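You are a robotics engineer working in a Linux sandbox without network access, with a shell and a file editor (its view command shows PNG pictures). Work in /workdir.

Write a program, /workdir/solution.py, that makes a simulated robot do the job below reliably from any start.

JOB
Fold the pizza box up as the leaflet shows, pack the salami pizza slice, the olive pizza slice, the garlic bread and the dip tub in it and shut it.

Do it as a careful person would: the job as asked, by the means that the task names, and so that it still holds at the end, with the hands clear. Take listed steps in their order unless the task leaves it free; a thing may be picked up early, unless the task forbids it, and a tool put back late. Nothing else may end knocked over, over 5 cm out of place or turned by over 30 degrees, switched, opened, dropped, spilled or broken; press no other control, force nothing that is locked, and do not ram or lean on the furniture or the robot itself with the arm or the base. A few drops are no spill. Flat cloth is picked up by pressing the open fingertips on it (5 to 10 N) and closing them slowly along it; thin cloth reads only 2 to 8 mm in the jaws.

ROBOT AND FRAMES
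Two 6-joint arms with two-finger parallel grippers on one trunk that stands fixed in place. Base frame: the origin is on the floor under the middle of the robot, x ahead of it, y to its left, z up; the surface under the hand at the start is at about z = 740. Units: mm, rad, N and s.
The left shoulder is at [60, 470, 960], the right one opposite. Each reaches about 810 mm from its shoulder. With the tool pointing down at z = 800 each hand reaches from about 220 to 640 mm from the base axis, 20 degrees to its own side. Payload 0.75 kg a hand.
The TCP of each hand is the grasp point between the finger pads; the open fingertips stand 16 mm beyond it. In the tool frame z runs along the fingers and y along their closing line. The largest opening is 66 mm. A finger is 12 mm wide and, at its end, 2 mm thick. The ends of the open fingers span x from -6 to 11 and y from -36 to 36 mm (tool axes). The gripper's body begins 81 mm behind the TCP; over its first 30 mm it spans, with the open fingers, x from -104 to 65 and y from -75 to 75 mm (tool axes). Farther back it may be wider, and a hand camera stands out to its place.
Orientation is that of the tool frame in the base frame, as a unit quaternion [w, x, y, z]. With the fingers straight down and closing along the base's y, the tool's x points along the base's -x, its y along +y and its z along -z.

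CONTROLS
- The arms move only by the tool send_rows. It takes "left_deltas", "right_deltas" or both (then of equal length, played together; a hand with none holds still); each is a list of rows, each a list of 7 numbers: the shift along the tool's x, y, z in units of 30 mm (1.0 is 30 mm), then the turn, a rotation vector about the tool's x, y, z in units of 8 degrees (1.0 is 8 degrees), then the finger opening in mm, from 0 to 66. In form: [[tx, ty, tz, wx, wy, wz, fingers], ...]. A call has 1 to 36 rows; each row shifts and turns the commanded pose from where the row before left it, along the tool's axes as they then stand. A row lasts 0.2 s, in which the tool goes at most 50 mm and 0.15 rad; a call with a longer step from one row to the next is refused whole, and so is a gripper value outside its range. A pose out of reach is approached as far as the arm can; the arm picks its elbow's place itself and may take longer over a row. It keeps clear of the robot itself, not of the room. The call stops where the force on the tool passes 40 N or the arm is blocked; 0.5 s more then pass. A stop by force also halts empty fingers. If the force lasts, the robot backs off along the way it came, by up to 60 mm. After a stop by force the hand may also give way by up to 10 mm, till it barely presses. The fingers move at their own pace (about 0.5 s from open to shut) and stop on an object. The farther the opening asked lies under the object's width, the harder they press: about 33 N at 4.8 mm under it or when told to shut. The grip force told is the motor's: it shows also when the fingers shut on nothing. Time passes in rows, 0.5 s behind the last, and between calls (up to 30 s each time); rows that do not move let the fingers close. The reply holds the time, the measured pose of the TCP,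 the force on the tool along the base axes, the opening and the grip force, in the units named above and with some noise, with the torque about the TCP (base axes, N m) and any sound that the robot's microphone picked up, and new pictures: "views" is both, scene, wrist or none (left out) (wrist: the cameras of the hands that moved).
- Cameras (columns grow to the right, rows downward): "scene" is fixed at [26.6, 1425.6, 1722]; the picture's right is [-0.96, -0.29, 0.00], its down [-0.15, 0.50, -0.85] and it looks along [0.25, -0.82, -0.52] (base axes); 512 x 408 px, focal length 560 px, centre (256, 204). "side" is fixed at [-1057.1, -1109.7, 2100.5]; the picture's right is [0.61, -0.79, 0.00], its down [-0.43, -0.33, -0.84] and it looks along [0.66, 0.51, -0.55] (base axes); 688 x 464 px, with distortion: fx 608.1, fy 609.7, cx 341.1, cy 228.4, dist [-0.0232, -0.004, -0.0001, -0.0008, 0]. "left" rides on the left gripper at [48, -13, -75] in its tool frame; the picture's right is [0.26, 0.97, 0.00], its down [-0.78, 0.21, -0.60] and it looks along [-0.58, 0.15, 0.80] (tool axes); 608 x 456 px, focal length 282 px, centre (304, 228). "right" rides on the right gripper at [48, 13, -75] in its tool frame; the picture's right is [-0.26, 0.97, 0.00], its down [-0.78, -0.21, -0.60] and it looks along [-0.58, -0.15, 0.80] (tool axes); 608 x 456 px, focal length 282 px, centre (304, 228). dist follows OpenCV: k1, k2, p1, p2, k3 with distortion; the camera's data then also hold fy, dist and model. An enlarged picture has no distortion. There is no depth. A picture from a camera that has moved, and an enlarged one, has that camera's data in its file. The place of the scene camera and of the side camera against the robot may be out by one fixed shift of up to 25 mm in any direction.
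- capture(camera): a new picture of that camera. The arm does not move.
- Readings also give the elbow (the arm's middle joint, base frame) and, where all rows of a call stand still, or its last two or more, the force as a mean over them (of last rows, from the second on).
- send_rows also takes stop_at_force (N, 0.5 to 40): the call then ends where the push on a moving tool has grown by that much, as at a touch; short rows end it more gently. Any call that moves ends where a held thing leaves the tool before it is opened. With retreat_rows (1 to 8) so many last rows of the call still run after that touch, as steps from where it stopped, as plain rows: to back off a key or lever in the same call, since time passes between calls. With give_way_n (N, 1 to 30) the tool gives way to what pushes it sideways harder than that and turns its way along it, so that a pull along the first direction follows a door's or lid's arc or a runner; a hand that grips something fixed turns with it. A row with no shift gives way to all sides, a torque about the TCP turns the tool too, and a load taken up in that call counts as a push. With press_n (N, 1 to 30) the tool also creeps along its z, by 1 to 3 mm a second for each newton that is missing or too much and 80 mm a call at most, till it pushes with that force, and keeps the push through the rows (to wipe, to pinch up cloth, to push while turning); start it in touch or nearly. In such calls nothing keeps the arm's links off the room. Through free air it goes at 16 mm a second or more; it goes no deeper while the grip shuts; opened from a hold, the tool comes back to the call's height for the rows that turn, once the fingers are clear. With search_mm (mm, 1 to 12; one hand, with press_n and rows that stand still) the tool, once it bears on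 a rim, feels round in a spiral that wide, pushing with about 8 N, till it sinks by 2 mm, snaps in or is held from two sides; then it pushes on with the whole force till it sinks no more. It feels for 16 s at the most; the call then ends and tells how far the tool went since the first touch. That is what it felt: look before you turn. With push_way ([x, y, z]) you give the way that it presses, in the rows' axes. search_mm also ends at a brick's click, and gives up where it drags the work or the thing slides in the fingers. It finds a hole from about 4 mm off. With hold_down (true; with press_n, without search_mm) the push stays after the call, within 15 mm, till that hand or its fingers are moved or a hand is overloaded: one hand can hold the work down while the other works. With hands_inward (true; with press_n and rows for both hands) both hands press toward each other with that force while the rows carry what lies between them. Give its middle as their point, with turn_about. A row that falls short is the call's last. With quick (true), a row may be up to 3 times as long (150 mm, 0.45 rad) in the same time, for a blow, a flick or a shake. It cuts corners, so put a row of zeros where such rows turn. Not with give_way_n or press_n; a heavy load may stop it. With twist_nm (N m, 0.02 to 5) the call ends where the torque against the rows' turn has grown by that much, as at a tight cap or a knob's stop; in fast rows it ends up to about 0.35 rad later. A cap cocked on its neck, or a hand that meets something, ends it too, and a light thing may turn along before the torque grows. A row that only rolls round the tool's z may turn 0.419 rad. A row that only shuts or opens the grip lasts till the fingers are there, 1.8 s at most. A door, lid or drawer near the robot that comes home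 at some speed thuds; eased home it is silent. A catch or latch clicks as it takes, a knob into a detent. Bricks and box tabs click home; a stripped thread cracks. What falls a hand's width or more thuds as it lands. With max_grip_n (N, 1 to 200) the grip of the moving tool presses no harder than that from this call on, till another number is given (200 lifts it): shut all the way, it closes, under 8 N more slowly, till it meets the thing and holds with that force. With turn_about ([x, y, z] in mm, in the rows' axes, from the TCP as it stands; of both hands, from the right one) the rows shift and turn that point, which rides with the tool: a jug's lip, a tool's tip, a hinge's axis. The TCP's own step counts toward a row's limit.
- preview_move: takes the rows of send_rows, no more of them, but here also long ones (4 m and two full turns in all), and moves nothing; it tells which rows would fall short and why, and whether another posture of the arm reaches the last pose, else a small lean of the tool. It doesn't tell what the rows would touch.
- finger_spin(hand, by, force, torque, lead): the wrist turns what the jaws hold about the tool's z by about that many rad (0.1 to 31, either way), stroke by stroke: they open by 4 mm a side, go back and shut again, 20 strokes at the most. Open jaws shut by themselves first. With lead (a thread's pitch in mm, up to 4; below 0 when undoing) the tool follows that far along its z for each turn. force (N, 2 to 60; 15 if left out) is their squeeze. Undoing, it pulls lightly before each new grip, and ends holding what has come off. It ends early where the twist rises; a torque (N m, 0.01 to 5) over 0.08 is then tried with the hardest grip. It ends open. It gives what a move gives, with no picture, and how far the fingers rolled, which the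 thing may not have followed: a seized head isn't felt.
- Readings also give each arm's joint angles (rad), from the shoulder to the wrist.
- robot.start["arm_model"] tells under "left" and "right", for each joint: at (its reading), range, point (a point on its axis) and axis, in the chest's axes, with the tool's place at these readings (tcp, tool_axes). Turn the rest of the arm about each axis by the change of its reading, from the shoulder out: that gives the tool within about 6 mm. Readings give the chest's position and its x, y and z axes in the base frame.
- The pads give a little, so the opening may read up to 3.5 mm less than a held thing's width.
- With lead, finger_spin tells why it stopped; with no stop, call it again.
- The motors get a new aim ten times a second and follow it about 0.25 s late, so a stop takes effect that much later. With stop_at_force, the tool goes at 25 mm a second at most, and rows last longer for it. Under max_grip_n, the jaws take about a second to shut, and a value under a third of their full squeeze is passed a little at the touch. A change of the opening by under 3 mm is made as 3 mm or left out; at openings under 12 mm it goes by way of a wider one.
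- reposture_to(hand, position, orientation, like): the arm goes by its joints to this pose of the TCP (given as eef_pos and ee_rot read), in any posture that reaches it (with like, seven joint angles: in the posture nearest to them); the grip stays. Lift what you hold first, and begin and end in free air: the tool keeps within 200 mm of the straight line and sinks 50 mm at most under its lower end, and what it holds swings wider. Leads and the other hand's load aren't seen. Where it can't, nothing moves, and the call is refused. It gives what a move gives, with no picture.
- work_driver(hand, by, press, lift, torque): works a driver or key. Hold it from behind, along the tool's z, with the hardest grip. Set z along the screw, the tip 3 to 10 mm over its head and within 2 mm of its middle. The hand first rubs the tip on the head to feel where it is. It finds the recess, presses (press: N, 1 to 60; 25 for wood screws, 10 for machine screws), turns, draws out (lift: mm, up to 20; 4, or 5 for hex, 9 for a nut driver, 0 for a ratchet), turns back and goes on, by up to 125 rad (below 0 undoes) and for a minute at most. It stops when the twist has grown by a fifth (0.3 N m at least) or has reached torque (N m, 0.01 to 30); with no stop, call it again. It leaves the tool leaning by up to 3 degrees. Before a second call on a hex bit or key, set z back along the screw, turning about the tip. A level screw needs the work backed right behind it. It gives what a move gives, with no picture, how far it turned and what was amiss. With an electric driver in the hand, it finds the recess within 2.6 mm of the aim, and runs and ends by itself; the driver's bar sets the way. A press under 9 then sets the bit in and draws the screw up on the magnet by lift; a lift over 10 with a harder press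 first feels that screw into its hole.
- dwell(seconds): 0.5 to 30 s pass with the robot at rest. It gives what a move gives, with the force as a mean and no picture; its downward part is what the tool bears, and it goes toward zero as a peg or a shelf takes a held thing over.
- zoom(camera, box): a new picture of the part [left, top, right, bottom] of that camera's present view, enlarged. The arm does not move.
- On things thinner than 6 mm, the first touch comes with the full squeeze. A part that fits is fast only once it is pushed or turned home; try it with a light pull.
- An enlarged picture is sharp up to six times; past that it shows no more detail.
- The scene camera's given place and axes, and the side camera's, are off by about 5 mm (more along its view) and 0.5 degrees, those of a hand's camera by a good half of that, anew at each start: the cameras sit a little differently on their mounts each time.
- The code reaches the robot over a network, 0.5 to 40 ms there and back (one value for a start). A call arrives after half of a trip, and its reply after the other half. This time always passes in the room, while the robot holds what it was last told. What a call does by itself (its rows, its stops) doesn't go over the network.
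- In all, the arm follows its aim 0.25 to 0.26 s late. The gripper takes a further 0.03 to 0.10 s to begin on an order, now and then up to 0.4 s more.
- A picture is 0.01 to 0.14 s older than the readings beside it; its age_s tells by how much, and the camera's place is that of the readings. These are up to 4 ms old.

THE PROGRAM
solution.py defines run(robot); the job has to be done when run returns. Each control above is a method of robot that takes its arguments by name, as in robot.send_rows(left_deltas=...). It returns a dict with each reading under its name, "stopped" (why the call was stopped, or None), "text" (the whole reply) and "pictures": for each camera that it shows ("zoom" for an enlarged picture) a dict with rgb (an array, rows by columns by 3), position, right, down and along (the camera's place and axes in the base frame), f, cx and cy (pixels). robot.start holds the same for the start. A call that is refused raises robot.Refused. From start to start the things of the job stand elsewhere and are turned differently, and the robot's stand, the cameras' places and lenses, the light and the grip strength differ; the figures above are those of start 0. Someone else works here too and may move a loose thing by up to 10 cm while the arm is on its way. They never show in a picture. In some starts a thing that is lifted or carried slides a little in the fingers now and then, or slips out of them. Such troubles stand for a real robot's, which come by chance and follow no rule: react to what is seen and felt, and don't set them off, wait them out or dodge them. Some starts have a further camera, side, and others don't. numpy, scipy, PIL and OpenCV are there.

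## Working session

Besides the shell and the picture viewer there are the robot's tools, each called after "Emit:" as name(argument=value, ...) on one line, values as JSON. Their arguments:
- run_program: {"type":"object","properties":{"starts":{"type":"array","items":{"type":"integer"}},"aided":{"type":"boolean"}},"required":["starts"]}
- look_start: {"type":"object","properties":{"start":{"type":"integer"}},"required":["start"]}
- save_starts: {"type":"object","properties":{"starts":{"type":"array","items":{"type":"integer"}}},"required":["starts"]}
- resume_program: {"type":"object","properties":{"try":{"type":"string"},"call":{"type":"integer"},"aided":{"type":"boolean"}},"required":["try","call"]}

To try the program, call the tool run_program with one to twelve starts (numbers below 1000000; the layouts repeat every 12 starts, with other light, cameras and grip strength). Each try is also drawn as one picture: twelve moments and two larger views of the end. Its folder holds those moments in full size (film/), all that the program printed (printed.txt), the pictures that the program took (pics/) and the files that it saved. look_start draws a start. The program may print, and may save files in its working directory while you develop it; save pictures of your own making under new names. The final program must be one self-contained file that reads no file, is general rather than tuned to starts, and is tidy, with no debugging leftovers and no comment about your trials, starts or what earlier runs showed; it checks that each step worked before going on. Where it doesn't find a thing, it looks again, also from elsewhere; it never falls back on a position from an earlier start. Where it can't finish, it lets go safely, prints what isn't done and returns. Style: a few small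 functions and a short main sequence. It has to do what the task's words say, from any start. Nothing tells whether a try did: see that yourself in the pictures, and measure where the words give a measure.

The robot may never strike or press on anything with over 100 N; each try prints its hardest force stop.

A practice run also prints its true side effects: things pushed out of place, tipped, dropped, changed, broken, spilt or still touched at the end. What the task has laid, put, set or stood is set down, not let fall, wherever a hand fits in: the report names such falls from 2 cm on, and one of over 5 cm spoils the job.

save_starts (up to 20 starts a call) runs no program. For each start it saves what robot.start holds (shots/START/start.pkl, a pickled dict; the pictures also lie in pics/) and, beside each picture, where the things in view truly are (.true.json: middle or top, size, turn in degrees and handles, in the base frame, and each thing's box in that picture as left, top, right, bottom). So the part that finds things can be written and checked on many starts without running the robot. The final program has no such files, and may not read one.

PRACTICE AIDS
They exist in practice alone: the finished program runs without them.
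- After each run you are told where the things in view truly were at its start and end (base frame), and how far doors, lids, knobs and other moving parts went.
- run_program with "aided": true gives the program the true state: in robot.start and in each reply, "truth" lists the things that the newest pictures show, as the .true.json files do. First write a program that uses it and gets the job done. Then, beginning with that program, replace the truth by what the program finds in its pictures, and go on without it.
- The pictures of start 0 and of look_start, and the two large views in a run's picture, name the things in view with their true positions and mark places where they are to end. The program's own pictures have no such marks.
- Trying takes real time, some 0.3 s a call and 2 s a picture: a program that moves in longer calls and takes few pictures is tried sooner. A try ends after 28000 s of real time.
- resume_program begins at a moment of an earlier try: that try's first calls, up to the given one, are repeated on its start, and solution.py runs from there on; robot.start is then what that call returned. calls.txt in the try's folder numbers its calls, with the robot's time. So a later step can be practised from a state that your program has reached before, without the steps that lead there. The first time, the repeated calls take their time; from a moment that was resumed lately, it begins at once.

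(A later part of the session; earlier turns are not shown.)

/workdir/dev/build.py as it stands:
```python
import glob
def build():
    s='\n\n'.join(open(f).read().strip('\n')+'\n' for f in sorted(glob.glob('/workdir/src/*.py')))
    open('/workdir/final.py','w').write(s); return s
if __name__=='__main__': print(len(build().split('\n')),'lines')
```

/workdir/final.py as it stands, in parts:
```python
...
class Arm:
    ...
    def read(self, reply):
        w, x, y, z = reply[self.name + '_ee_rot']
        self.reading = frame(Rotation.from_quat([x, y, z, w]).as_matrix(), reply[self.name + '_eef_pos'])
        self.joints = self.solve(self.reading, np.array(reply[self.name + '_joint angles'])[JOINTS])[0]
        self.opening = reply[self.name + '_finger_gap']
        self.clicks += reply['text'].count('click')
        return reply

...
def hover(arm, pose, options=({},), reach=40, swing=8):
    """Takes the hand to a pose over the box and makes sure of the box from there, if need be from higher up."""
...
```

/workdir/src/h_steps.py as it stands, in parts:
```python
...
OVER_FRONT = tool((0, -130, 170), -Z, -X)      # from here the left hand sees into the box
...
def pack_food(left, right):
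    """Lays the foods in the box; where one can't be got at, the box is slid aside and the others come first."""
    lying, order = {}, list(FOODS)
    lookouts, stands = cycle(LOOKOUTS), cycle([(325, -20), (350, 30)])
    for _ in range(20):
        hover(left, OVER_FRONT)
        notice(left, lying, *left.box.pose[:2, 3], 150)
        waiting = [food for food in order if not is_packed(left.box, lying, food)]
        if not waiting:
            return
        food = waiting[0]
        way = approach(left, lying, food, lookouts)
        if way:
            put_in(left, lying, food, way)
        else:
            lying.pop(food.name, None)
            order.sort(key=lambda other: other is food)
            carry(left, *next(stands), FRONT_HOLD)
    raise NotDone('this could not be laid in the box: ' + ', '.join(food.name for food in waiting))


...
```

Emit:
resume_program(try="086_start18", call=1168, aided=true)

```text
start 18: the program ran to its end; ended at 3110 s after 629 calls; force stops 0; side effects: dip tub was dropped, not set down; dip tub was let fall 7 cm into its place; picture: runs/094_start18/film.png
truly, at the start (base frame, mm): pizza box middle [447.0, -327.0, 741.0], turned -173.0 degrees; salami pizza slice middle [643.0, 251.0, 762.0], turned 166.0 degrees; pizza box inside top [448.0, -328.0, 743.0], turned -173.0 degrees; olive pizza slice middle [548.0, 261.0, 762.0], turned -19.0 degrees; garlic bread middle [463.0, 297.0, 761.0], turned 79.0 degrees; dip tub middle [388.0, 320.0, 763.0], turned 73.0 degrees; pizza board middle [523.0, 278.0, 746.0], turned 73.0 degrees; pizza box inner wall middle [424.0, -148.0, 741.0], turned to 0.0 degrees (shut 90.0, open 0.0); pizza box right front ear middle [311.0, -216.0, 741.0], turned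 to -0.0 degrees (shut 90.0, open 0.0); pizza box wall top middle [428.0, -175.0, 741.0], turned to -0.0 degrees (shut 90.0, open 0.0); pizza box front wall middle [431.0, -202.0, 741.0], turned to -0.0 degrees (shut 90.0, open 0.0); pizza box left front ear middle [550.0, -185.0, 741.0], turned to -0.0 degrees (shut 90.0, open 0.0); pizza box right side middle [328.0, -342.0, 741.0], turned to 0.0 degrees (shut 90.0, open 0.0); pizza box left side middle [567.0, -311.0, 741.0], turned to 0.0 degrees (shut 90.0, open 0.0)
truly, at the end (base frame, mm): pizza box middle [335.0, -15.0, 741.0], turned -179.0 degrees; salami pizza slice middle [285.0, 29.0, 752.0], turned -150.0 degrees; pizza box inside top [335.0, -17.0, 743.0], turned -179.0 degrees; olive pizza slice middle [368.0, 34.0, 753.0], turned -135.0 degrees; garlic bread middle [296.0, -58.0, 752.0], turned 44.0 degrees; dip tub middle [334.0, 162.0, 751.0], turned -94.0 degrees; pizza box wall top middle [334.0, 83.0, 790.0], turned to 82.8 degrees (shut 90.0, open 0.0); pizza box inner wall middle [334.0, 80.0, 767.0], turned to 96.3 degrees (shut 90.0, open 0.0); pizza box front wall middle [334.0, 87.0, 766.0], turned to 89.4 degrees (shut 90.0, open 0.0); pizza box right side middle [238.0, -16.0, 766.0], turned to 89.6 degrees (shut 90.0, open 0.0); pizza box left side middle [432.0, -14.0, 766.0], turned to 88.9 degrees (shut 90.0, open 0.0); pizza box lid flap middle [338.0, -314.0, 875.0], turned to 101.1 degrees (shut 90.0, open 0.0); pizza box right back ear middle [266.0, -116.0, 766.0], turned to 85.3 degrees (shut 90.0, open 0.0); pizza box left back ear middle [406.0, -115.0, 766.0], turned to 84.6 degrees (shut 90.0, open 0.0); pizza box back wall middle [336.0, -137.0, 754.0], turned to 30.8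 degrees (shut 90.0, open 0.0); pizza box left lid wing middle [431.0, -235.0, 831.0], turned to 83.8 degrees (shut 90.0, open 0.0)
truly, parts that move: pizza box inner wall turns from 90 (shut) to 0 (open) degrees: 0 at the start, 0 to 99.5 on the way, 96.3 at the end; pizza box right front ear turns from 90 (shut) to 0 (open) degrees: -0 at the start, -0 to 89.6 on the way, 89.6 at the end; pizza box wall top turns from 90 (shut) to 0 (open) degrees: -0 at the start, -0 to 83.4 on the way, 82.8 at the end; pizza box front wall turns from 90 (shut) to 0 (open) degrees: -0 at the start, -0 to 89.8 on the way, 89.4 at the end; pizza box left front ear turns from 90 (shut) to 0 (open) degrees: -0 at the start, -0 to 89.6 on the way, 89.6 at the end; pizza box right side turns from 90 (shut) to 0 (open) degrees: 0 at the start, 0 to 89.7 on the way, 89.6 at the end; pizza box left side turns from 90 (shut) to 0 (open) degrees: 0 at the start, 0 to 88.9 on the way, 88.9 at the end; pizza box lid flap turns from 90 (shut) to 0 (open) degrees: 101.2 at the start, 101.1 to 101.2 on the way, 101.1 at the end
NOT DONE 1797 this could not be laid in the box: dip tub
2087s
```

```bash
cd /workdir; cat runs/094_start18/log.txt | cut -c1-520
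```

```text
[e0,-2,-1 h194-0] [84+12 -312,-215 (-308,-219,12 y-14 t0)] [86+12 -312,-216 (-308,-219,12 y-14 t0)] [87+12 -312,-216 (-308,-219,12 y-14 t0)] 
sal@1191 l-48 p-18 r0 to(45,-52 y60) True g61/1 DROP128 (-119,-127,0 y30 t0) [86+2 -121,-126 (-119,-127,0 y30 t0)] [e-1,-2,-1 h202-11] [86+2 -121,-125 (-119,-127,0 y30 t0)] [88+2 -121,-125 (-119,-127,0 y30 t0)] bring False g39 (-114,-124,-1 y36 t1) 
sal@1218 l-131 p18 r-4 to(54,-43 y30) False g39/0 [84+2 -114,-123 (-114,-124,-1 y36 t1)] [e-1,-2,-1 h213-13] [84+2 -117,-121 (-114,-124,-1 y36 t1)] [85+2 -117,-122 (-114,-124,-1 y36 t1)] 
sal@1243 l-132 p12 r0 to(54,-43 y30) True g60/2 [86+2 51,-42 (49,-44,2 y29 t1)] [e-1,-1,-1 h237-0] [84+12 -226,-224 (-225,-222,12 y159 t0)] [85+12 -226,-224 (-225,-222,12 y159 t0)] 
oli@1273 l48 p0 r0 to(-30,-48 y45) True g60/2 [84+2 -35,-47 (-34,-48,3 y45 t0)] [e-1,-1,-1 h229-0] [e1,-2,0 h48-4] 
CARRY (335,-16,181) (-34,-49,3 y45 t0)
[e-1,-1,-1 h223-0] [78+12 -60,-335 (-60,-335,12 y-108 t0)] [79+12 -60,-335 (-60,-335,12 y-108 t0)] 
dip@1314 l0 p0 r0 to(40,42 y-45) True g43/3 DROP112 (2,-142,0 y69 t180) [1+0 none (2,-142,0 y69 t180)] [e-1,-1,-1 h220-0] [e0,-2,-0 h47-4] 
CARRY (357,36,180) (23,-126,0 y86 t180)
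[e-1,-1,-1 h228-1] [92+12 -105,-261 (-106,-261,12 y-101 t0)] [92+12 -105,-261 (-106,-261,12 y-101 t0)] 
gar@1374 l-90 p0 r0 to(40,42 y45) True g45/5 DROP150 (-53,-148,0 y-48 t0) [92+2 -53,-148 (-53,-148,0 y-48 t0)] [e-1,-1,-1 h222-0] [91+2 -51,-150 (-53,-148,0 y-48 t0)] [91+2 -52,-150 (-53,-148,0 y-48 t0)] 
gar@1400 l-90 p-18 r0 to(40,42 y-135) True g45/4 [0+0 none (39,43,3 y-136 t0)] [e-1,-2,-1 h232-0] [e0,-2,-0 h44-4] 
CARRY (335,-16,181) (39,43,3 y-136 t0)
[e-1,-1,-1 h233-0] [e0,-2,-0 h46-4] 
CARRY (355,33,180) (39,42,3 y-136 t0)
[e-1,-1,-1 h227-1] [e1,-2,0 h42-4] 
CARRY (333,-16,181) (39,43,3 y-136 t0)
[e-0,-1,-1 h221-0] [e1,-2,-0 h47-4] 
CARRY (354,31,180) (39,42,3 y-136 t0)
[e-1,-1,-1 h232-1] [e0,-1,-0 h40-4] 
CARRY (333,-15,181) (39,43,3 y-136 t0)
[e-1,-1,-1 h236-0] [e1,-2,-0 h46-4] 
CARRY (356,33,180) (39,41,3 y-136 t0)
[e-0,-1,-1 h230-1] [e1,-2,0 h42-4] 
CARRY (334,-14,181) (39,42,3 y-137 t0)
[e-1,-1,-1 h230-0] [e0,-1,-0 h48-3] 
CARRY (355,32,180) (39,42,3 y-136 t0)
[e-1,-2,-1 h226-2] [e1,-2,-0 h41-4] 
CARRY (333,-14,181) (39,43,3 y-136 t0)
[e-0,-1,-1 h216-0] [e1,-2,-0 h44-5] 
CARRY (355,33,180) (39,43,3 y-136 t0)
[e-1,-1,-1 h218-1] [e1,-2,0 h43-4] 
CARRY (335,-15,181) (39,43,3 y-137 t0)

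NOT DONE: this could not be laid in the box: dip tub

== fail @1797 (335,-15,181) iw=96 nfe=90 wt=83 fro=89 ffe=90 ns=90 fs=89 nbe=85 bac=31 fbe=85 lf=101 fw=84 nw=86
```

```bash
cd /workdir
sed -i 's/    for _ in range(20):\n        hover(left, OVER_FRONT)//' src/h_steps.py; python3 - <<'E'
p='/workdir/src/h_steps.py'; s=open(p).read()
s=s.replace("    for _ in range(20):\n        hover(left, OVER_FRONT)","    for _ in range(15):\n        hover(left, OVER_FRONT)")
open(p,'w').write(s)
E
python3 dev/build.py; awk 'length>120{print FILENAME":"FNR": "length": "$0}' src/*.py; python3 -m pyflakes final.py 2>&1 | head; python3 - <<'E'
import ast,re
s=open('/workdir/final.py').read(); t=ast.parse(s)
names=[n.name for n in ast.walk(t) if isinstance(n,(ast.FunctionDef,ast.ClassDef))]+[x.id for n in t.body if isinstance(n,ast.Assign) for g in n.targets for x in ast.walk(g) if isinstance(x,ast.Name)]
print([n for n in names if len(re.findall(r'\b'+n+r'\b',s))<2])
print([n for n in set(names) if names.count(n)>1])
E
sed -n '/^def bring/,/^def pin/p;/^def lid_angles/,/^# -----/p' final.py; sed -n '/^def needs_turn/,$p' final.py
```

```text
1309 lines
src/f_fold.py:339: 123:     """Lowers the lid while the other hand pushes its flap in behind the front wall; gives the slope that it is left at."""
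src/g_food.py:191: 121:     """Finds a food and comes down over it, looking again on the way; gives the plan for it, or None if there is none."""
python3.13: No module named pyflakes
[]
['__init__', 'pose', 'look']
def bring(arm, poses, width):
    """Takes the shut hand along these poses, going on after a stop as long as it holds something this wide."""
    for _ in range(6):
        nearest = np.argmin([norm(pose[:3, 3] - arm.at[:3, 3]) for pose in poses])
        if arm.glide(poses[nearest:], 0):
            return arm.opening >= width - 1
        arm.follow([(arm.aim, 0)] * 12)         # time for empty fingers to shut
        if arm.opening < width - 1:
            break
    return False


def drag(arm, x, y):
    """Drags the flat blank under two fingertips till its far side lies at (x, y) and faces clear of the arm's line."""
    for _ in range(8):
        pose = arm.box.pose
        askew = six(inv(on_table(0, 0, 172)) @ pose)[5]
        goal = pose @ turn(Z, -max(askew, 0))
        goal[:2, 3] += (x, y) - (goal @ FAR_SIDE.edge)[:2, 3]
        ways = {v: (apply(inv(pose) @ goal, v * Y) - v * Y) * (1, 1, 0) for v in (20, 300)}
        v = 20 if norm(ways[20]) > 30 else 300 if askew > 8 else None
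        if v is None:
            return
        start = tool((0, v, CARD), -Z, X)
        arm.travel(shift(z=90) @ start, 40)
        arm.move(shift(z=12) @ start)
        arm.press([(start, 40)] * 4, 5)
        arm.press([(pose, 40) for pose in between(start, shift(*ways[v] * 1.15) @ start, 10)], 5)
        arm.box.pose = pose @ (shift(*ways[v]) if v == 20 else turn(Z, -np.degrees(ways[v][0] / v)))
        hover(arm, shift(z=150) @ start, reach=80, swing=16)
    raise NotDone('the blank could not be dragged into place')


def carry(arm, x, y, hold=NEAR_HOLD):
    """Slides the box to (x, y) by one of its walls, and turns it square to the robot."""
    goal = on_table(x, y)
    for _ in range(3):
        off = six(inv(goal) @ arm.box.pose)
        if norm(off[:2]) < 15 and abs(off[5]) < 4:
            return
        hover(arm, shift(-hold[0, 3] / 4, 0, 120) @ hold)
        arm.move(shift(z=35) @ hold, 40)
        arm.move(hold, within=3)
        arm.grip(0, 20)
        if arm.opening > .8:
            arm.follow([(pose, 0) for pose in between(hold, inv(arm.box.pose) @ goal @ hold, 12, 3)])
            arm.box.pose = laid_flat(arm.pose(arm.joints) @ inv(hold))
        arm.grip(40)
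        arm.rise()
    if norm((goal - arm.box.pose)[:2, 3]) > 30:
        raise NotDone('the box could not be slid into place')


def pin(arm, x, y, along, closing, force):
def lid_angles(slope):
    back = min(.87 * slope, 91)
    return {'back': back, 'lid': slope - back}


def lid_pose(slope):
    """The pose in which the shut fingers bear on the outside of the lid, near its end, when it has this slope."""
    lid, tilt = panel_frames(dict.fromkeys(PANELS, 0) | lid_angles(slope))['lid'], np.interp(slope, (90, 180), (15, 40))
    point = apply(lid, (0, 344.5, 0)) + (0, 2, -18) if slope < 90 else apply(lid, (0, 326.5, -2))
    return tool(point, (0, -sin(tilt), -cos(tilt)), -Y)


def get_behind_lid(arm, slope):
    start = lid_pose(slope) @ shift(y=-25)
    _, y, z = apply(start, TIP)
    arm.rise(min(z + 110, 290))
    hover(arm, tool((0, y, min(z + 130, 290)), -Z, X))
    arm.travel(shift(z=50) @ start, 0)
    arm.move(start, within=3)


def push_lid(arm, start, end):
    return bring(arm, [lid_pose(slope) for slope in ramp(start, end, int(abs(end - start) / 3) + 1)], 0)


def swing_lid(left, right, slope):
    """Pushes the open lid past upright while the other hand holds the box; gives the slope that it is left at."""
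    left.travel(shift(z=55) @ FRONT_HOLD, 34)
    left.move(FRONT_HOLD, within=2)
    left.grip(0)
    get_behind_lid(right, slope)
    push_lid(right, slope, 120)
    left.grip(44)
    left.move(turn(X, 20, apply(left.aim, TIP)) @ left.aim)     # upright, the rising hand would catch the flap
    return 120


def tuck_lid(left, right, slope):
    """Lowers the lid while the other hand pushes its flap in behind the front wall; gives the slope that it is left at."""
    ready = tool((0, -116, 66), (0, 1.7, -1), -X)
    left.travel(shift(0, -30, 30) @ ready, 0)
    left.move(ready, within=2)
    get_behind_lid(right, slope)
    push_lid(right, slope, 162)
    left.move(shift(y=30) @ left.aim, within=2)
    push_lid(right, 162, 171)
    return 171


# ---------------------------------------------------------------- the food
def needs_turn(arm, pose):
    return norm(rotation_vector(inv(arm.aim) @ pose)) > 20


def plan(arm, lying, food, close):
    """The food's pose, a free place for it in the box, and the entry and grip with which the arm can lay it there.

    A hand that is `close` over the food keeps its heading if it can.
    """
    poses = {name: inv(arm.box.pose) @ pose for name, pose in lying.items()}
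    others = [apply(poses[other.name], other.outline) for other in FOODS if other is not food and other.name in poses]
    start, ends = poses[food.name], list(places(food, others))
    hands = grips(food, -unit(apply(inv(lying[food.name]), arm.pivots[1]) * (1, 1, 0)))
    for hand in sorted(hands, key=lambda hand: close and needs_turn(arm, start @ hand[0])):
        high = shift(z=70) @ start @ hand[0]
        joints, miss = arm.posture(high)
        if miss < .5 and has_room(start @ hand, OPEN, others) and arm.manages([high, *start @ hand], joints):
            for end in ends:
                way = [pose @ hand[1] for pose in (*way_in(start, end), end)]
                if has_room(end @ hand, min(food.width + 14, OPEN), others) and arm.manages(way, joints):
                    return Plan(start, end, *hand)


def take(arm, entry, grip, least):
    """Closes softly on a food and lifts it a little; tells whether it stays in the fingers, at least this wide."""
    arm.travel(shift(z=30) @ entry)
    arm.move(shift(z=22) @ entry, within=1.5)
    arm.glide(between(arm.aim, entry, 6), OPEN)
    arm.move(entry, within=2)
    if norm(apply(arm.at, TIP) - apply(entry, TIP)) > 5:
        return False
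    grip = shift(*(grip - entry)[:3, 3] / 3) @ grip
    arm.glide(between(entry, grip, 4), OPEN)
    arm.move(grip, within=2)
    arm.grip(0, 4)
    arm.wait(2)
    if least < arm.opening and bring(arm, [shift(z=z) @ grip for z in (0, 5, 10, 15)], least):
        arm.wait(1)
        if least < arm.opening < OPEN - 3:
            return True
        arm.move(grip, arm.opening, within=2)
    return False


def approach(arm, lying, food, lookouts):
    """Finds a food and comes down over it, looking again on the way; gives the plan for it, or None if there is none."""
    for _ in range(12):
        if food.name not in lying:
            visit(arm, *next(lookouts))
            notice(arm, lying, 470, 210, 290)
            continue
        arm.rise(85)
        for height, close in ((75, False), (35, True), (0, True)):
            way = plan(arm, lying, food, close)
            if way is None:
                return None
            pose = shift(z=height) @ way.start @ way.entry
            if close and needs_turn(arm, pose) or height and not inspect(arm, lying, food, pose):
                break
        else:
            return way


def put_in(arm, lying, food, way):
    """One try at laying a food in the box.  If it has slid in the fingers, they keep higher so as not to land on it."""
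    start, end, entry, grip = way
    firm, loose = food.width - 9, 8
    held = take(arm, start @ entry, start @ grip, firm)
    held = held and bring(arm, [pose @ grip for pose in way_in(start, end)], loose)
    for pose, least in ((shift(z=22) @ end @ grip, loose), (shift(z=1) @ end @ grip, firm)):
        held = held and arm.opening > least and bring(arm, between(arm.aim, pose), least)
        if held:
            arm.move(pose, within=2)
    lying[food.name] = arm.pose(arm.joints) @ inv(grip)
    arm.grip(min(max(arm.opening, food.width) + 14, OPEN))
    arm.move(arm.aim @ inv(grip) @ entry)
    arm.rise(75)
    inspect(arm, lying, food, shift(z=10) @ arm.aim)


def is_packed(box, lying, food):
    if food.name not in lying:
        return False
    return abs(apply(shift(y=-2) @ inv(box.pose) @ lying[food.name], food.outline)[:, :2]).max() < 88


# ---------------------------------------------------------------- the job

OVER_FRONT = tool((0, -130, 170), -Z, -X)      # from here the left hand sees into the box


def park(arm):
    visit(arm, 370, 330 if arm.name == 'left' else -440, 260, 0)


def lay_out(left, right):
    survey(right, [(290, y, 310, 0) for y in (-190, -60, -330)], 1, 260, 60)
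    drag(right, 465, -170)
    survey(right, [(300, -130, 190, 0), (400, -110, 130, 80), (380, -380, 140, -80), (430, -230, 150, 10, (-.3, 0)),
                   (380, -150, 120, -70, (0, .5)), (330, -300, 150, 60, (.3, -.3))], 6)
    park(right)
    survey(left, [(330, 30, 220, -60), (340, 40, 130, -100), (370, 20, 130, -10, (0, -.6)),
                  (340, 0, 120, -90, (.2, -.6)), (300, -10, 170, -10)], 5)
    park(left)


def fold_sides(left, right):
    fold(right, FAR_SIDE, 85, lambda: drag(right, 465, -170))
    fold(right, NEAR_SIDE, 85, lambda: carry(right, 406, -160, FAR_HOLD))


def fold_ears(left, right):
    for u, place, x in ((1, (398, -160), -50), (-1, (362, -180), 30)):
        carry(right, *place)
        pin(left, x, -190, (0, .9, -1), X, 12)
        for v in (1, -1):
            turn_ear(right, u, v)
        left.rise(120)
    park(left)


def fold_front(left, right):
    fold(right, WALL_TOP, 24, lambda: carry(right, 365, -178))
    carry(right, 385, -75)
    pin(right, 0, 0, (0, -.8, -1), -Y, 14)
    rolled = roll_over(left)
    park(right)
    if not (rolled and click_home(left)):
        raise NotDone('the tabs of the front wall did not click in')
    left.box.angles |= {'front': 89.5, 'wall top': 80, 'inner wall': 100, 'near front ear': 90, 'far front ear': 90,
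                        'near side': 89, 'far side': 89}
    park(left)


def fold_lid(left, right):
    fold(right, NEAR_WING, 84, lambda: carry(right, 402, 10))
    fold(right, FAR_WING, 84, lambda: carry(right, 400, 10))
    fold(right, LID_FLAP, 80, lambda: carry(right, 395, -5), most=162)
    carry(right, 385, 25)
    right.travel(leaning(LID_FLAP, -40, 130, 0))
    pin(left, -20, 10, (0, .8, -1), X, 14)
    sweep(right, LID_FLAP)


def raise_back(left, right):
    lift_back(right)
    park(left)
    carry(right, 345, 30)
    park(right)


def pack_food(left, right):
    """Lays the foods in the box; where one can't be got at, the box is slid aside and the others come first."""
    lying, order = {}, list(FOODS)
    lookouts, stands = cycle(LOOKOUTS), cycle([(325, -20), (350, 30)])
    for _ in range(15):
        hover(left, OVER_FRONT)
        notice(left, lying, *left.box.pose[:2, 3], 150)
        waiting = [food for food in order if not is_packed(left.box, lying, food)]
        if not waiting:
            return
        food = waiting[0]
        way = approach(left, lying, food, lookouts)
        if way:
            put_in(left, lying, food, way)
        else:
            lying.pop(food.name, None)
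            order.sort(key=lambda other: other is food)
            carry(left, *next(stands), FRONT_HOLD)
    raise NotDone('this could not be laid in the box: ' + ', '.join(food.name for food in waiting))


def shut_lid(left, right):
    angles = left.box.angles
    for _ in range(4):
        slope = angles['back'] + angles['lid'] - 6
        hover(left, OVER_FRONT)
        slope = (swing_lid if slope < 110 else tuck_lid)(left, right, slope)
        left.move(left.aim @ shift(z=-50))
        left.move(shift(0, -110, 60) @ left.aim)
        if push_lid(right, slope, 181):
            right.press([(right.aim, 0)] * 5, 8)
            right.wait(3)
        right.rise(230)
        park(left)
        right.wait(10)
        hover(right, tool((90, 40, 220), -Z, -Y), [lid_angles(slope) for slope in (60, 100, 130, 160, 180)])
        if angles['back'] + angles['lid'] > 175:
            park(right)
            return
    raise NotDone('the lid does not stay shut')


STEPS = [('laying the blank out', lay_out), ('folding the sides up', fold_sides), ('turning the ears in', fold_ears),
         ('rolling the front wall', fold_front), ('folding up the flaps of the lid', fold_lid),
         ('raising the back wall', raise_back), ('packing the food', pack_food), ('shutting the lid', shut_lid)]


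def run(robot):
    box = SimpleNamespace(pose=on_table(400, -130), angles=dict.fromkeys(PANELS, 0.))
    left, right = Arm(robot, 'left', box), Arm(robot, 'right', box)
    for k, (_, step) in enumerate(STEPS):
        try:
            step(left, right)
        except (NotDone, robot.Refused) as reason:
            for arm in (left, right):
                arm.start_afresh()
                arm.grip(min(arm.opening + 20, OPEN))
                arm.rise(150)
            print(f'Stopped because {reason}. Not done:', ', '.join(name for name, _ in STEPS[k:]))
            return
```

```bash
cd /workdir; wc -l src/*.py final.py; awk 'length>120 {print FILENAME": "FNR": "length}' src/*.py
```

```text
   103 src/a_core.py
    66 src/b_model.py
   165 src/c_vision.py
   164 src/d_arm.py
   101 src/e_look.py
   347 src/f_fold.py
   229 src/g_food.py
   125 src/h_steps.py
  1308 final.py
  2608 total
src/f_fold.py: 339: 123
src/g_food.py: 191: 121
```

```bash
cd /workdir; cat src/a_core.py src/b_model.py src/c_vision.py
```

```text
"""Folds the pizza box as the leaflet shows, packs the four foods in it and shuts it.

Lengths are in mm and angles in degrees, except for the joints (rad).  The box's frame has its origin under the
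middle of its floor, x toward the robot ("near"), y toward the lid ("back") and z up.
"""
from collections import namedtuple
from itertools import cycle, product
from types import SimpleNamespace

import cv2
import numpy as np
from numpy.linalg import inv, norm
from scipy.optimize import least_squares
from scipy.spatial.transform import Rotation

TABLE = 740
BOARD = 752                 # top of the board that the food lies on
TABLE_EDGE = 265            # nearer to the robot than this there may be no table
BOARD_EDGE = 150            # farther to the left than this the board with the food may lie
CARD = 3                    # thickness of the card
OPEN = 66                   # widest opening of the fingers
TIP = (2, 0, 18)            # the end of the shut fingers, in the tool's frame
X, Y, Z = np.eye(3)


class NotDone(Exception):
    """A step could not be finished."""


# ---------------------------------------------------------------- frames

def sin(degrees):
    return np.sin(np.radians(degrees))


def cos(degrees):
    return np.cos(np.radians(degrees))


def unit(v):
    return np.asarray(v, float) / norm(v, axis=-1, keepdims=True)


def rotation(vector):
    return Rotation.from_rotvec(vector, degrees=True).as_matrix()


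def rotation_vector(T):
    return Rotation.from_matrix(T[:3, :3]).as_rotvec(degrees=True)


def frame(axes, origin):
    T = np.eye(4)
    T[:3, :3], T[:3, 3] = axes, origin
    return T


def shift(x=0, y=0, z=0):
    return frame(np.eye(3), (x, y, z))


def turn(axis, degrees, point=(0, 0, 0)):
    R = rotation(unit(axis) * degrees)
    return frame(R, point - R @ point)


def nudge(d):
    """The frame of a shift and a rotation vector, given as six numbers."""
    return frame(rotation(d[3:]), d[:3])


def six(T):
    return np.r_[T[:3, 3], rotation_vector(T)]


def apply(T, points):
    return np.asarray(points, float) @ T[:3, :3].T + T[:3, 3]


def on_table(x, y, yaw=180):
    return shift(x, y, TABLE) @ turn(Z, yaw)


def tool(place, along, closing, at=TIP):
    """The tool's pose with its point `at` on `place` and the fingers pointing `along`."""
    z = unit(along)
    y = unit(closing - z * (z @ closing))
    R = np.c_[np.cross(y, z), y, z]
    return frame(R, place - R @ at)


def between(A, B, step=20, degrees=6):
    """Poses that take the fingertips straight from A to B."""
    a, b, spin = apply(A, TIP), apply(B, TIP), rotation_vector(inv(A) @ B)
    n = int(max(norm(b - a) / step, norm(spin) / degrees)) + 1
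    turned = [(t, A[:3, :3] @ rotation(spin * t)) for t in ramp(0, 1, n)]
    return [frame(R, a + t * (b - a) - R @ TIP) for t, R in turned]


def ramp(start, end, n):
    return np.linspace(start, end, n + 1)[1:]


# ---------------------------------------------------------------- the shape of the box

def mirrored(half):
    return [(-x, y) for x, y in half[::-1]]


def make_panels():
    """For each panel of the flat blank: the panel it hangs on, a point and the axis of its crease, and its outline."""
    halves = {'floor': (None, (0, 0), X, [(96.5, -101.7), (96.5, 101.7)]),
              'front': ('floor', (0, -101.7), -X, [(98.2, -151.1), (98.2, -101.7)]),
              'wall top': ('front', (0, -149.6), -X, [(94.2, -156.4), (94.2, -151.1)]),
              'inner wall': ('wall top', (0, -156.4), -X,
                             [(36, -204), (38, -207.2), (68, -207.2), (70, -204), (90.8, -204), (94, -156.4)]),
              'back': ('floor', (0, 101.7), X, [(96.8, 101.7), (96.8, 151.3)]),
              'lid': ('back', (0, 149.8), X, [(93.3, 151.3), (93.3, 344.5)]),
              'lid flap': ('lid', (0, 343), X, [(87.8, 344.5), (76, 383.5)])}
    panels = {name: (*hinge, half + mirrored(half)) for name, (*hinge, half) in halves.items()}
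    side = [(96.5, -99.7), (144.8, -99.7), (144.8, 99.7), (96.5, 99.7)]
    front_ear = [(100.5, -159.5), (132.8, -159.5), (142.8, -139.5), (142.8, -99.7), (100.5, -99.7)]
    back_ear = [(100.5, 99.7), (142.8, 99.7), (142.8, 135), (132.8, 153.7), (100.5, 153.7)]
    wing = [(93.3, 156), (102, 159), (111.8, 166), (122, 181), (132.4, 200), (132.4, 321.7), (93.3, 337)]
    for s, end, place in ((1, 'near', list), (-1, 'far', mirrored)):
        panels[end + ' side'] = ('floor', (s * 96.5, 0), -s * Y, place(side))
        panels[end + ' front ear'] = (end + ' side', (0, -98.2), -X, place(front_ear))
        panels[end + ' back ear'] = (end + ' side', (0, 98.2), X, place(back_ear))
        panels[end + ' wing'] = ('lid', (s * 91.7, 0), -s * Y, place(wing))
    return panels


def make_rims():
    """Points along the edges of both faces of each panel: place, direction and the panel's number."""
    rims = []
    for k, (*_, outline) in enumerate(PANELS.values()):
        for a, b in zip(np.array(outline), np.roll(outline, -1, 0)):
            n = int(norm(b - a) / 5)
            rims += [(*(a + (b - a) * (i + .5) / n), z, *unit(b - a), 0, k) for i in range(n) for z in (0, CARD)]
    rims = np.array(rims)
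    return rims[:, :3], rims[:, 3:6], rims[:, 6].astype(int)


def make_sheet():
    """A map of the flat blank, two cells to the mm: bit k is set where panel k lies."""
    sheet = np.zeros((1600, 1600), np.int32)
    for k, (*_, outline) in enumerate(PANELS.values()):
        sheet |= cv2.fillPoly(np.zeros_like(sheet), [np.int32(np.array(outline) * 2 + 800.5)], 1 << k)
    return sheet


def panel_frames(angles):
    """Where each panel of the flat blank has gone when the creases are bent by these angles."""
    frames = {None: np.eye(4)}
    for name, (parent, point, axis, _) in PANELS.items():
        frames[name] = frames[parent] @ turn(axis, angles[name], (*point, CARD / 2))
    return {name: frames[name] for name in PANELS}


def hangs_on(name):
    return [] if name is None else [name] + hangs_on(PANELS[name][0])


PANELS = make_panels()
RIM_POINTS, RIM_DIRECTIONS, RIM_PANELS = make_rims()
SHEET = make_sheet()
MOVED_BY = np.array([[crease in hangs_on(name) for crease in PANELS] for name in PANELS])


# ---------------------------------------------------------------- seeing the box

Fit = namedtuple('Fit', 'box angles hits misses weight')


def camera_frame(picture):
    axes = np.c_[picture['right'], picture['down'], picture['along']]
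    return frame(Rotation.from_matrix(axes).as_matrix(), picture['position'])


class View:
    """A hand camera's picture.

    `tone` sorts it into brown (1), bare table (-1) and anything else (0); in `kind` only the card is left as brown.
    """

    def __init__(self, picture, camera):
        self.camera, self.f = camera, picture['f']
        self.centre = np.array([picture['cx'], picture['cy']]) - .5
        rgb = cv2.GaussianBlur(picture['rgb'].astype('f4'), (0, 0), .7) + 6
        rows, columns = np.indices(rgb.shape[:2])
        rays = np.dstack([columns - self.centre[0], rows - self.centre[1], np.full(rows.shape, self.f)])
        x, y, _ = np.moveaxis(self.on_plane(rays, TABLE), 2, 0)
        work = rgb[(x > TABLE_EDGE) & (x < 720) & (abs(y + 100) < 550)]
        self.rgb = rgb / np.median(work[work[:, 2] >= .85 * np.percentile(work[:, 2], 96)], 0)
        warmth, bright = np.log(self.rgb[..., 0] / self.rgb[..., 2]), self.rgb.max(2)
        self.tone = np.float32((warmth > .24) & (bright > .24)) - ((warmth < .19) & (bright > .45))
        self.kind = self.tone * (y < BOARD_EDGE)

    def project(self, points):
        """Pixels of points that are given in the camera's frame."""
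        return self.centre + self.f * points[..., :2] / np.maximum(points[..., 2:], 1)

    def on_plane(self, rays, height):
        """Where rays that are given in the camera's frame meet a level plane, in the robot's frame."""
        rays = rays @ self.camera[:3, :3].T
        return self.camera[:3, 3] + rays * (height - self.camera[2, 3]) / np.minimum(rays[..., 2:], -1e-6)

    def sample(self, image, pixels):
        x, y = np.float32(pixels[..., 0]), np.float32(pixels[..., 1])
        return cv2.remap(image, x, y, cv2.INTER_LINEAR)


def meets_card(frames, eye, targets):
    """Which rays from the eye through the targets meet a panel."""
    hit = np.zeros(len(targets), bool)
    for k, back in enumerate(inv(frames)):
        start, rays = apply(back, eye), (targets - eye) @ back[:3, :3].T
        for face in (0, CARD):
            t = (face - start[2]) / (rays[:, 2] + 1e-9)
            x, y = np.clip((start[:2] + t[:, None] * rays[:, :2]) * 2 + 800.5, 0, 1599).astype(int).T
            hit |= (t > 0) & (SHEET[y, x] >> k & 1 > 0)
    return hit


def silhouette(view, box, angles):
    """Points of the box's outline as the camera would see it, the outward way at each, and their panels."""
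    frames = np.array(list(panel_frames(angles).values()))
    eye = inv(box) @ view.camera
    points = np.einsum('nij,nj->ni', frames[RIM_PANELS, :3, :3], RIM_POINTS) + frames[RIM_PANELS, :3, 3]
    along = np.einsum('nij,nj->ni', frames[RIM_PANELS, :3, :3], RIM_DIRECTIONS)
    rays = points - eye[:3, 3]
    across = unit(np.cross(rays, along))
    pixel = across * norm(rays, axis=1, keepdims=True) / view.f
    hit = {k: meets_card(frames, eye[:3, 3], points + k * pixel) for k in (-5, -1, 1, 5)}
    side = np.int8(hit[-1] & hit[-5] & ~hit[1] & ~hit[5]) - np.int8(hit[1] & hit[5] & ~hit[-1] & ~hit[-5])
    keep = (side != 0) & (rays @ eye[:3, 2] > 40)
    return points[keep], (across * side[:, None])[keep], RIM_PANELS[keep]


def search(view, box, angles, reach, swing, step):
    """The score and pose of the best place for the box within `reach` mm and `swing` degrees of the guess."""
    points, outward, _ = silhouette(view, box, angles)
    if len(points) < 20:
        return -np.inf, box
    steps = np.arange(-(reach // step), reach // step + 1) * step
    shifts = np.array([(x, y, 0) for x in steps for y in steps])
    to_camera, best = inv(view.camera) @ box, []
    for yaw in np.linspace(-swing, swing, int(swing * 3 / step) * 2 + 1):
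        kinds = []
        for side in (-1, 1):
            seen = apply(to_camera @ turn(Z, yaw), points[::2] + side * step * outward[::2])
            kinds.append(view.sample(view.kind, view.project(seen + (shifts @ to_camera[:3, :3].T)[:, None])))
        scores = np.minimum(kinds[0], -kinds[1]).sum(1) - .02 * norm(shifts, axis=1)
        best.append((scores.max(), box @ shift(*shifts[scores.argmax()]) @ turn(Z, yaw)))
    return max(best, key=lambda found: found[0])


def find_edges(view, pixels, normals, reach):
    """How far along each normal the card gives way to the table (nan: nowhere), and whether that place is in view."""
    offsets = np.arange(-reach - 3, reach + 4)
    lines = pixels[:, None] + normals[:, None] * offsets[:, None]
    kind, blue = view.sample(view.kind, lines), view.sample(view.rgb[..., 2], lines)
    rise = (blue[:, 4:-2] - blue[:, 2:-4]) / (blue[:, 6:] + .05)
    rise *= (kind[:, :-6] > .3) & (kind[:, 6:] < -.3)
    k = np.clip((rise * np.exp(-(offsets[3:-3] / reach) ** 2)).argmax(1), 1, 2 * reach - 1)
    before, top, after = (rise[np.arange(len(k)), k + i] for i in (-1, 0, 1))
    found = k - reach + np.clip(.5 * (before - after) / np.minimum(before - 2 * top + after, -1e-6), -.5, .5)
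    return np.where(top > .06, found, np.nan), (abs(kind[:, [reach - 2, reach + 8]]) > .5).all(1)


def crease_levers(angles, points, gradients, panels):
    """How each measured edge moves for a degree at each crease."""
    columns = []
    for T, (_, point, axis, _) in zip(panel_frames(angles).values(), PANELS.values()):
        columns.append(np.cross(points - apply(T, (*point, CARD / 2)), gradients) @ (T[:3, :3] @ axis))
    return np.radians(np.transpose(columns)) * MOVED_BY[panels]


def refine(view, box, angles, spread, reaches):
    """Fits the box's pose and creases to the edges in the picture; `spread` tells how far each may be off."""
    change, prior = np.zeros(len(spread)), np.diag(1 / np.square(spread))
    fit = Fit(box, angles, 0, 0, None)
    for reach in reaches:
        points, outward, panels = silhouette(view, fit.box, fit.angles)
        if len(points) < 20:
            return Fit(box, angles, 0, 0, None)
        to_camera = inv(view.camera) @ fit.box
        seen = apply(to_camera, points)
        planes = outward @ to_camera[:3, :3].T
        off, visible = find_edges(view, view.project(seen), unit(planes[:, :2]), reach)
        gradients = outward * (view.f / seen[:, 2] / norm(planes[:, :2], axis=1))[:, None]
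        rows = np.c_[gradients, np.radians(np.cross(points, gradients)),
                     crease_levers(fit.angles, points, gradients, panels)][np.isfinite(off)]
        errors, step, scale = off[np.isfinite(off)], np.zeros(len(spread)), max(reach / 4, 1)
        for wide in (3, 1.5, 1):
            weights = .25 / (scale * (1 + ((errors - rows @ step) / (wide * scale)) ** 2)) ** 2
            weight = rows.T @ (rows * weights[:, None])
            step = np.linalg.solve(weight + prior, rows.T @ (weights * errors) - prior @ change)
        change += step
        hit = abs(off) < 2.5
        visible &= view.on_plane(seen, TABLE)[:, 0] > TABLE_EDGE
        fit = Fit(fit.box @ nudge(step[:6]), dict(zip(PANELS, change[6:] + list(angles.values()))),
                  hit.sum(), (visible & ~hit).sum(), weight[:6, :6])
    return fit


def overlap(view, box, angles):
    """By how many pixels the card outweighs the table within the box's outline."""
    covered = np.zeros(view.kind.shape, np.uint8)
    for k, T in enumerate(panel_frames(angles).values()):
        pixels = view.project(apply(inv(view.camera) @ box @ T, RIM_POINTS[RIM_PANELS == k]))
        for face in (pixels[::2], pixels[1::2]):
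            cv2.fillPoly(covered, [np.int32(np.clip(face, -3e3, 3e3) * 16)], 1, shift=4)
    return view.kind[covered > 0].sum()


def locate(view, box, options, reach=40, swing=8, sure=True):
    """The box near the guess, with its creases near one of the `options`, or None if the picture doesn't show it.

    With `sure` the camera's pose is trusted, so that the box is known to lie flat at the table's height.
    """
    step = 10 if sure else 20
    spread = [15, 15, *((1.2, .25, .25) if sure else (20, 4, 4)), 5]
    for name, (parent, *_) in PANELS.items():
        loose = 4 if name.endswith(' ear') and options[0][parent] > 70 else 1.5 if options[0][name] else .1
        spread.append(20 if np.ptp([o[name] for o in options]) else loose)
    found = sorted(((*search(view, box, o, reach, swing, step), o) for o in options), key=lambda f: -f[0])
    starts = [(B, o) for _, B, o in found[:4]] + [(box, o) for *_, o in found[:2]]
    reaches = (24, 16, 10, 6, 4, 4) if sure else (40, 32, 24, 16, 10, 6, 4, 4)
    fits = [refine(view, B, o, spread, reaches) for B, o in starts]
    fits = [fit for fit in fits if fit.hits >= 40 and fit.misses < .35 * fit.hits]
    return max(fits, key=lambda fit: overlap(view, fit.box, fit.angles), default=None)
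```

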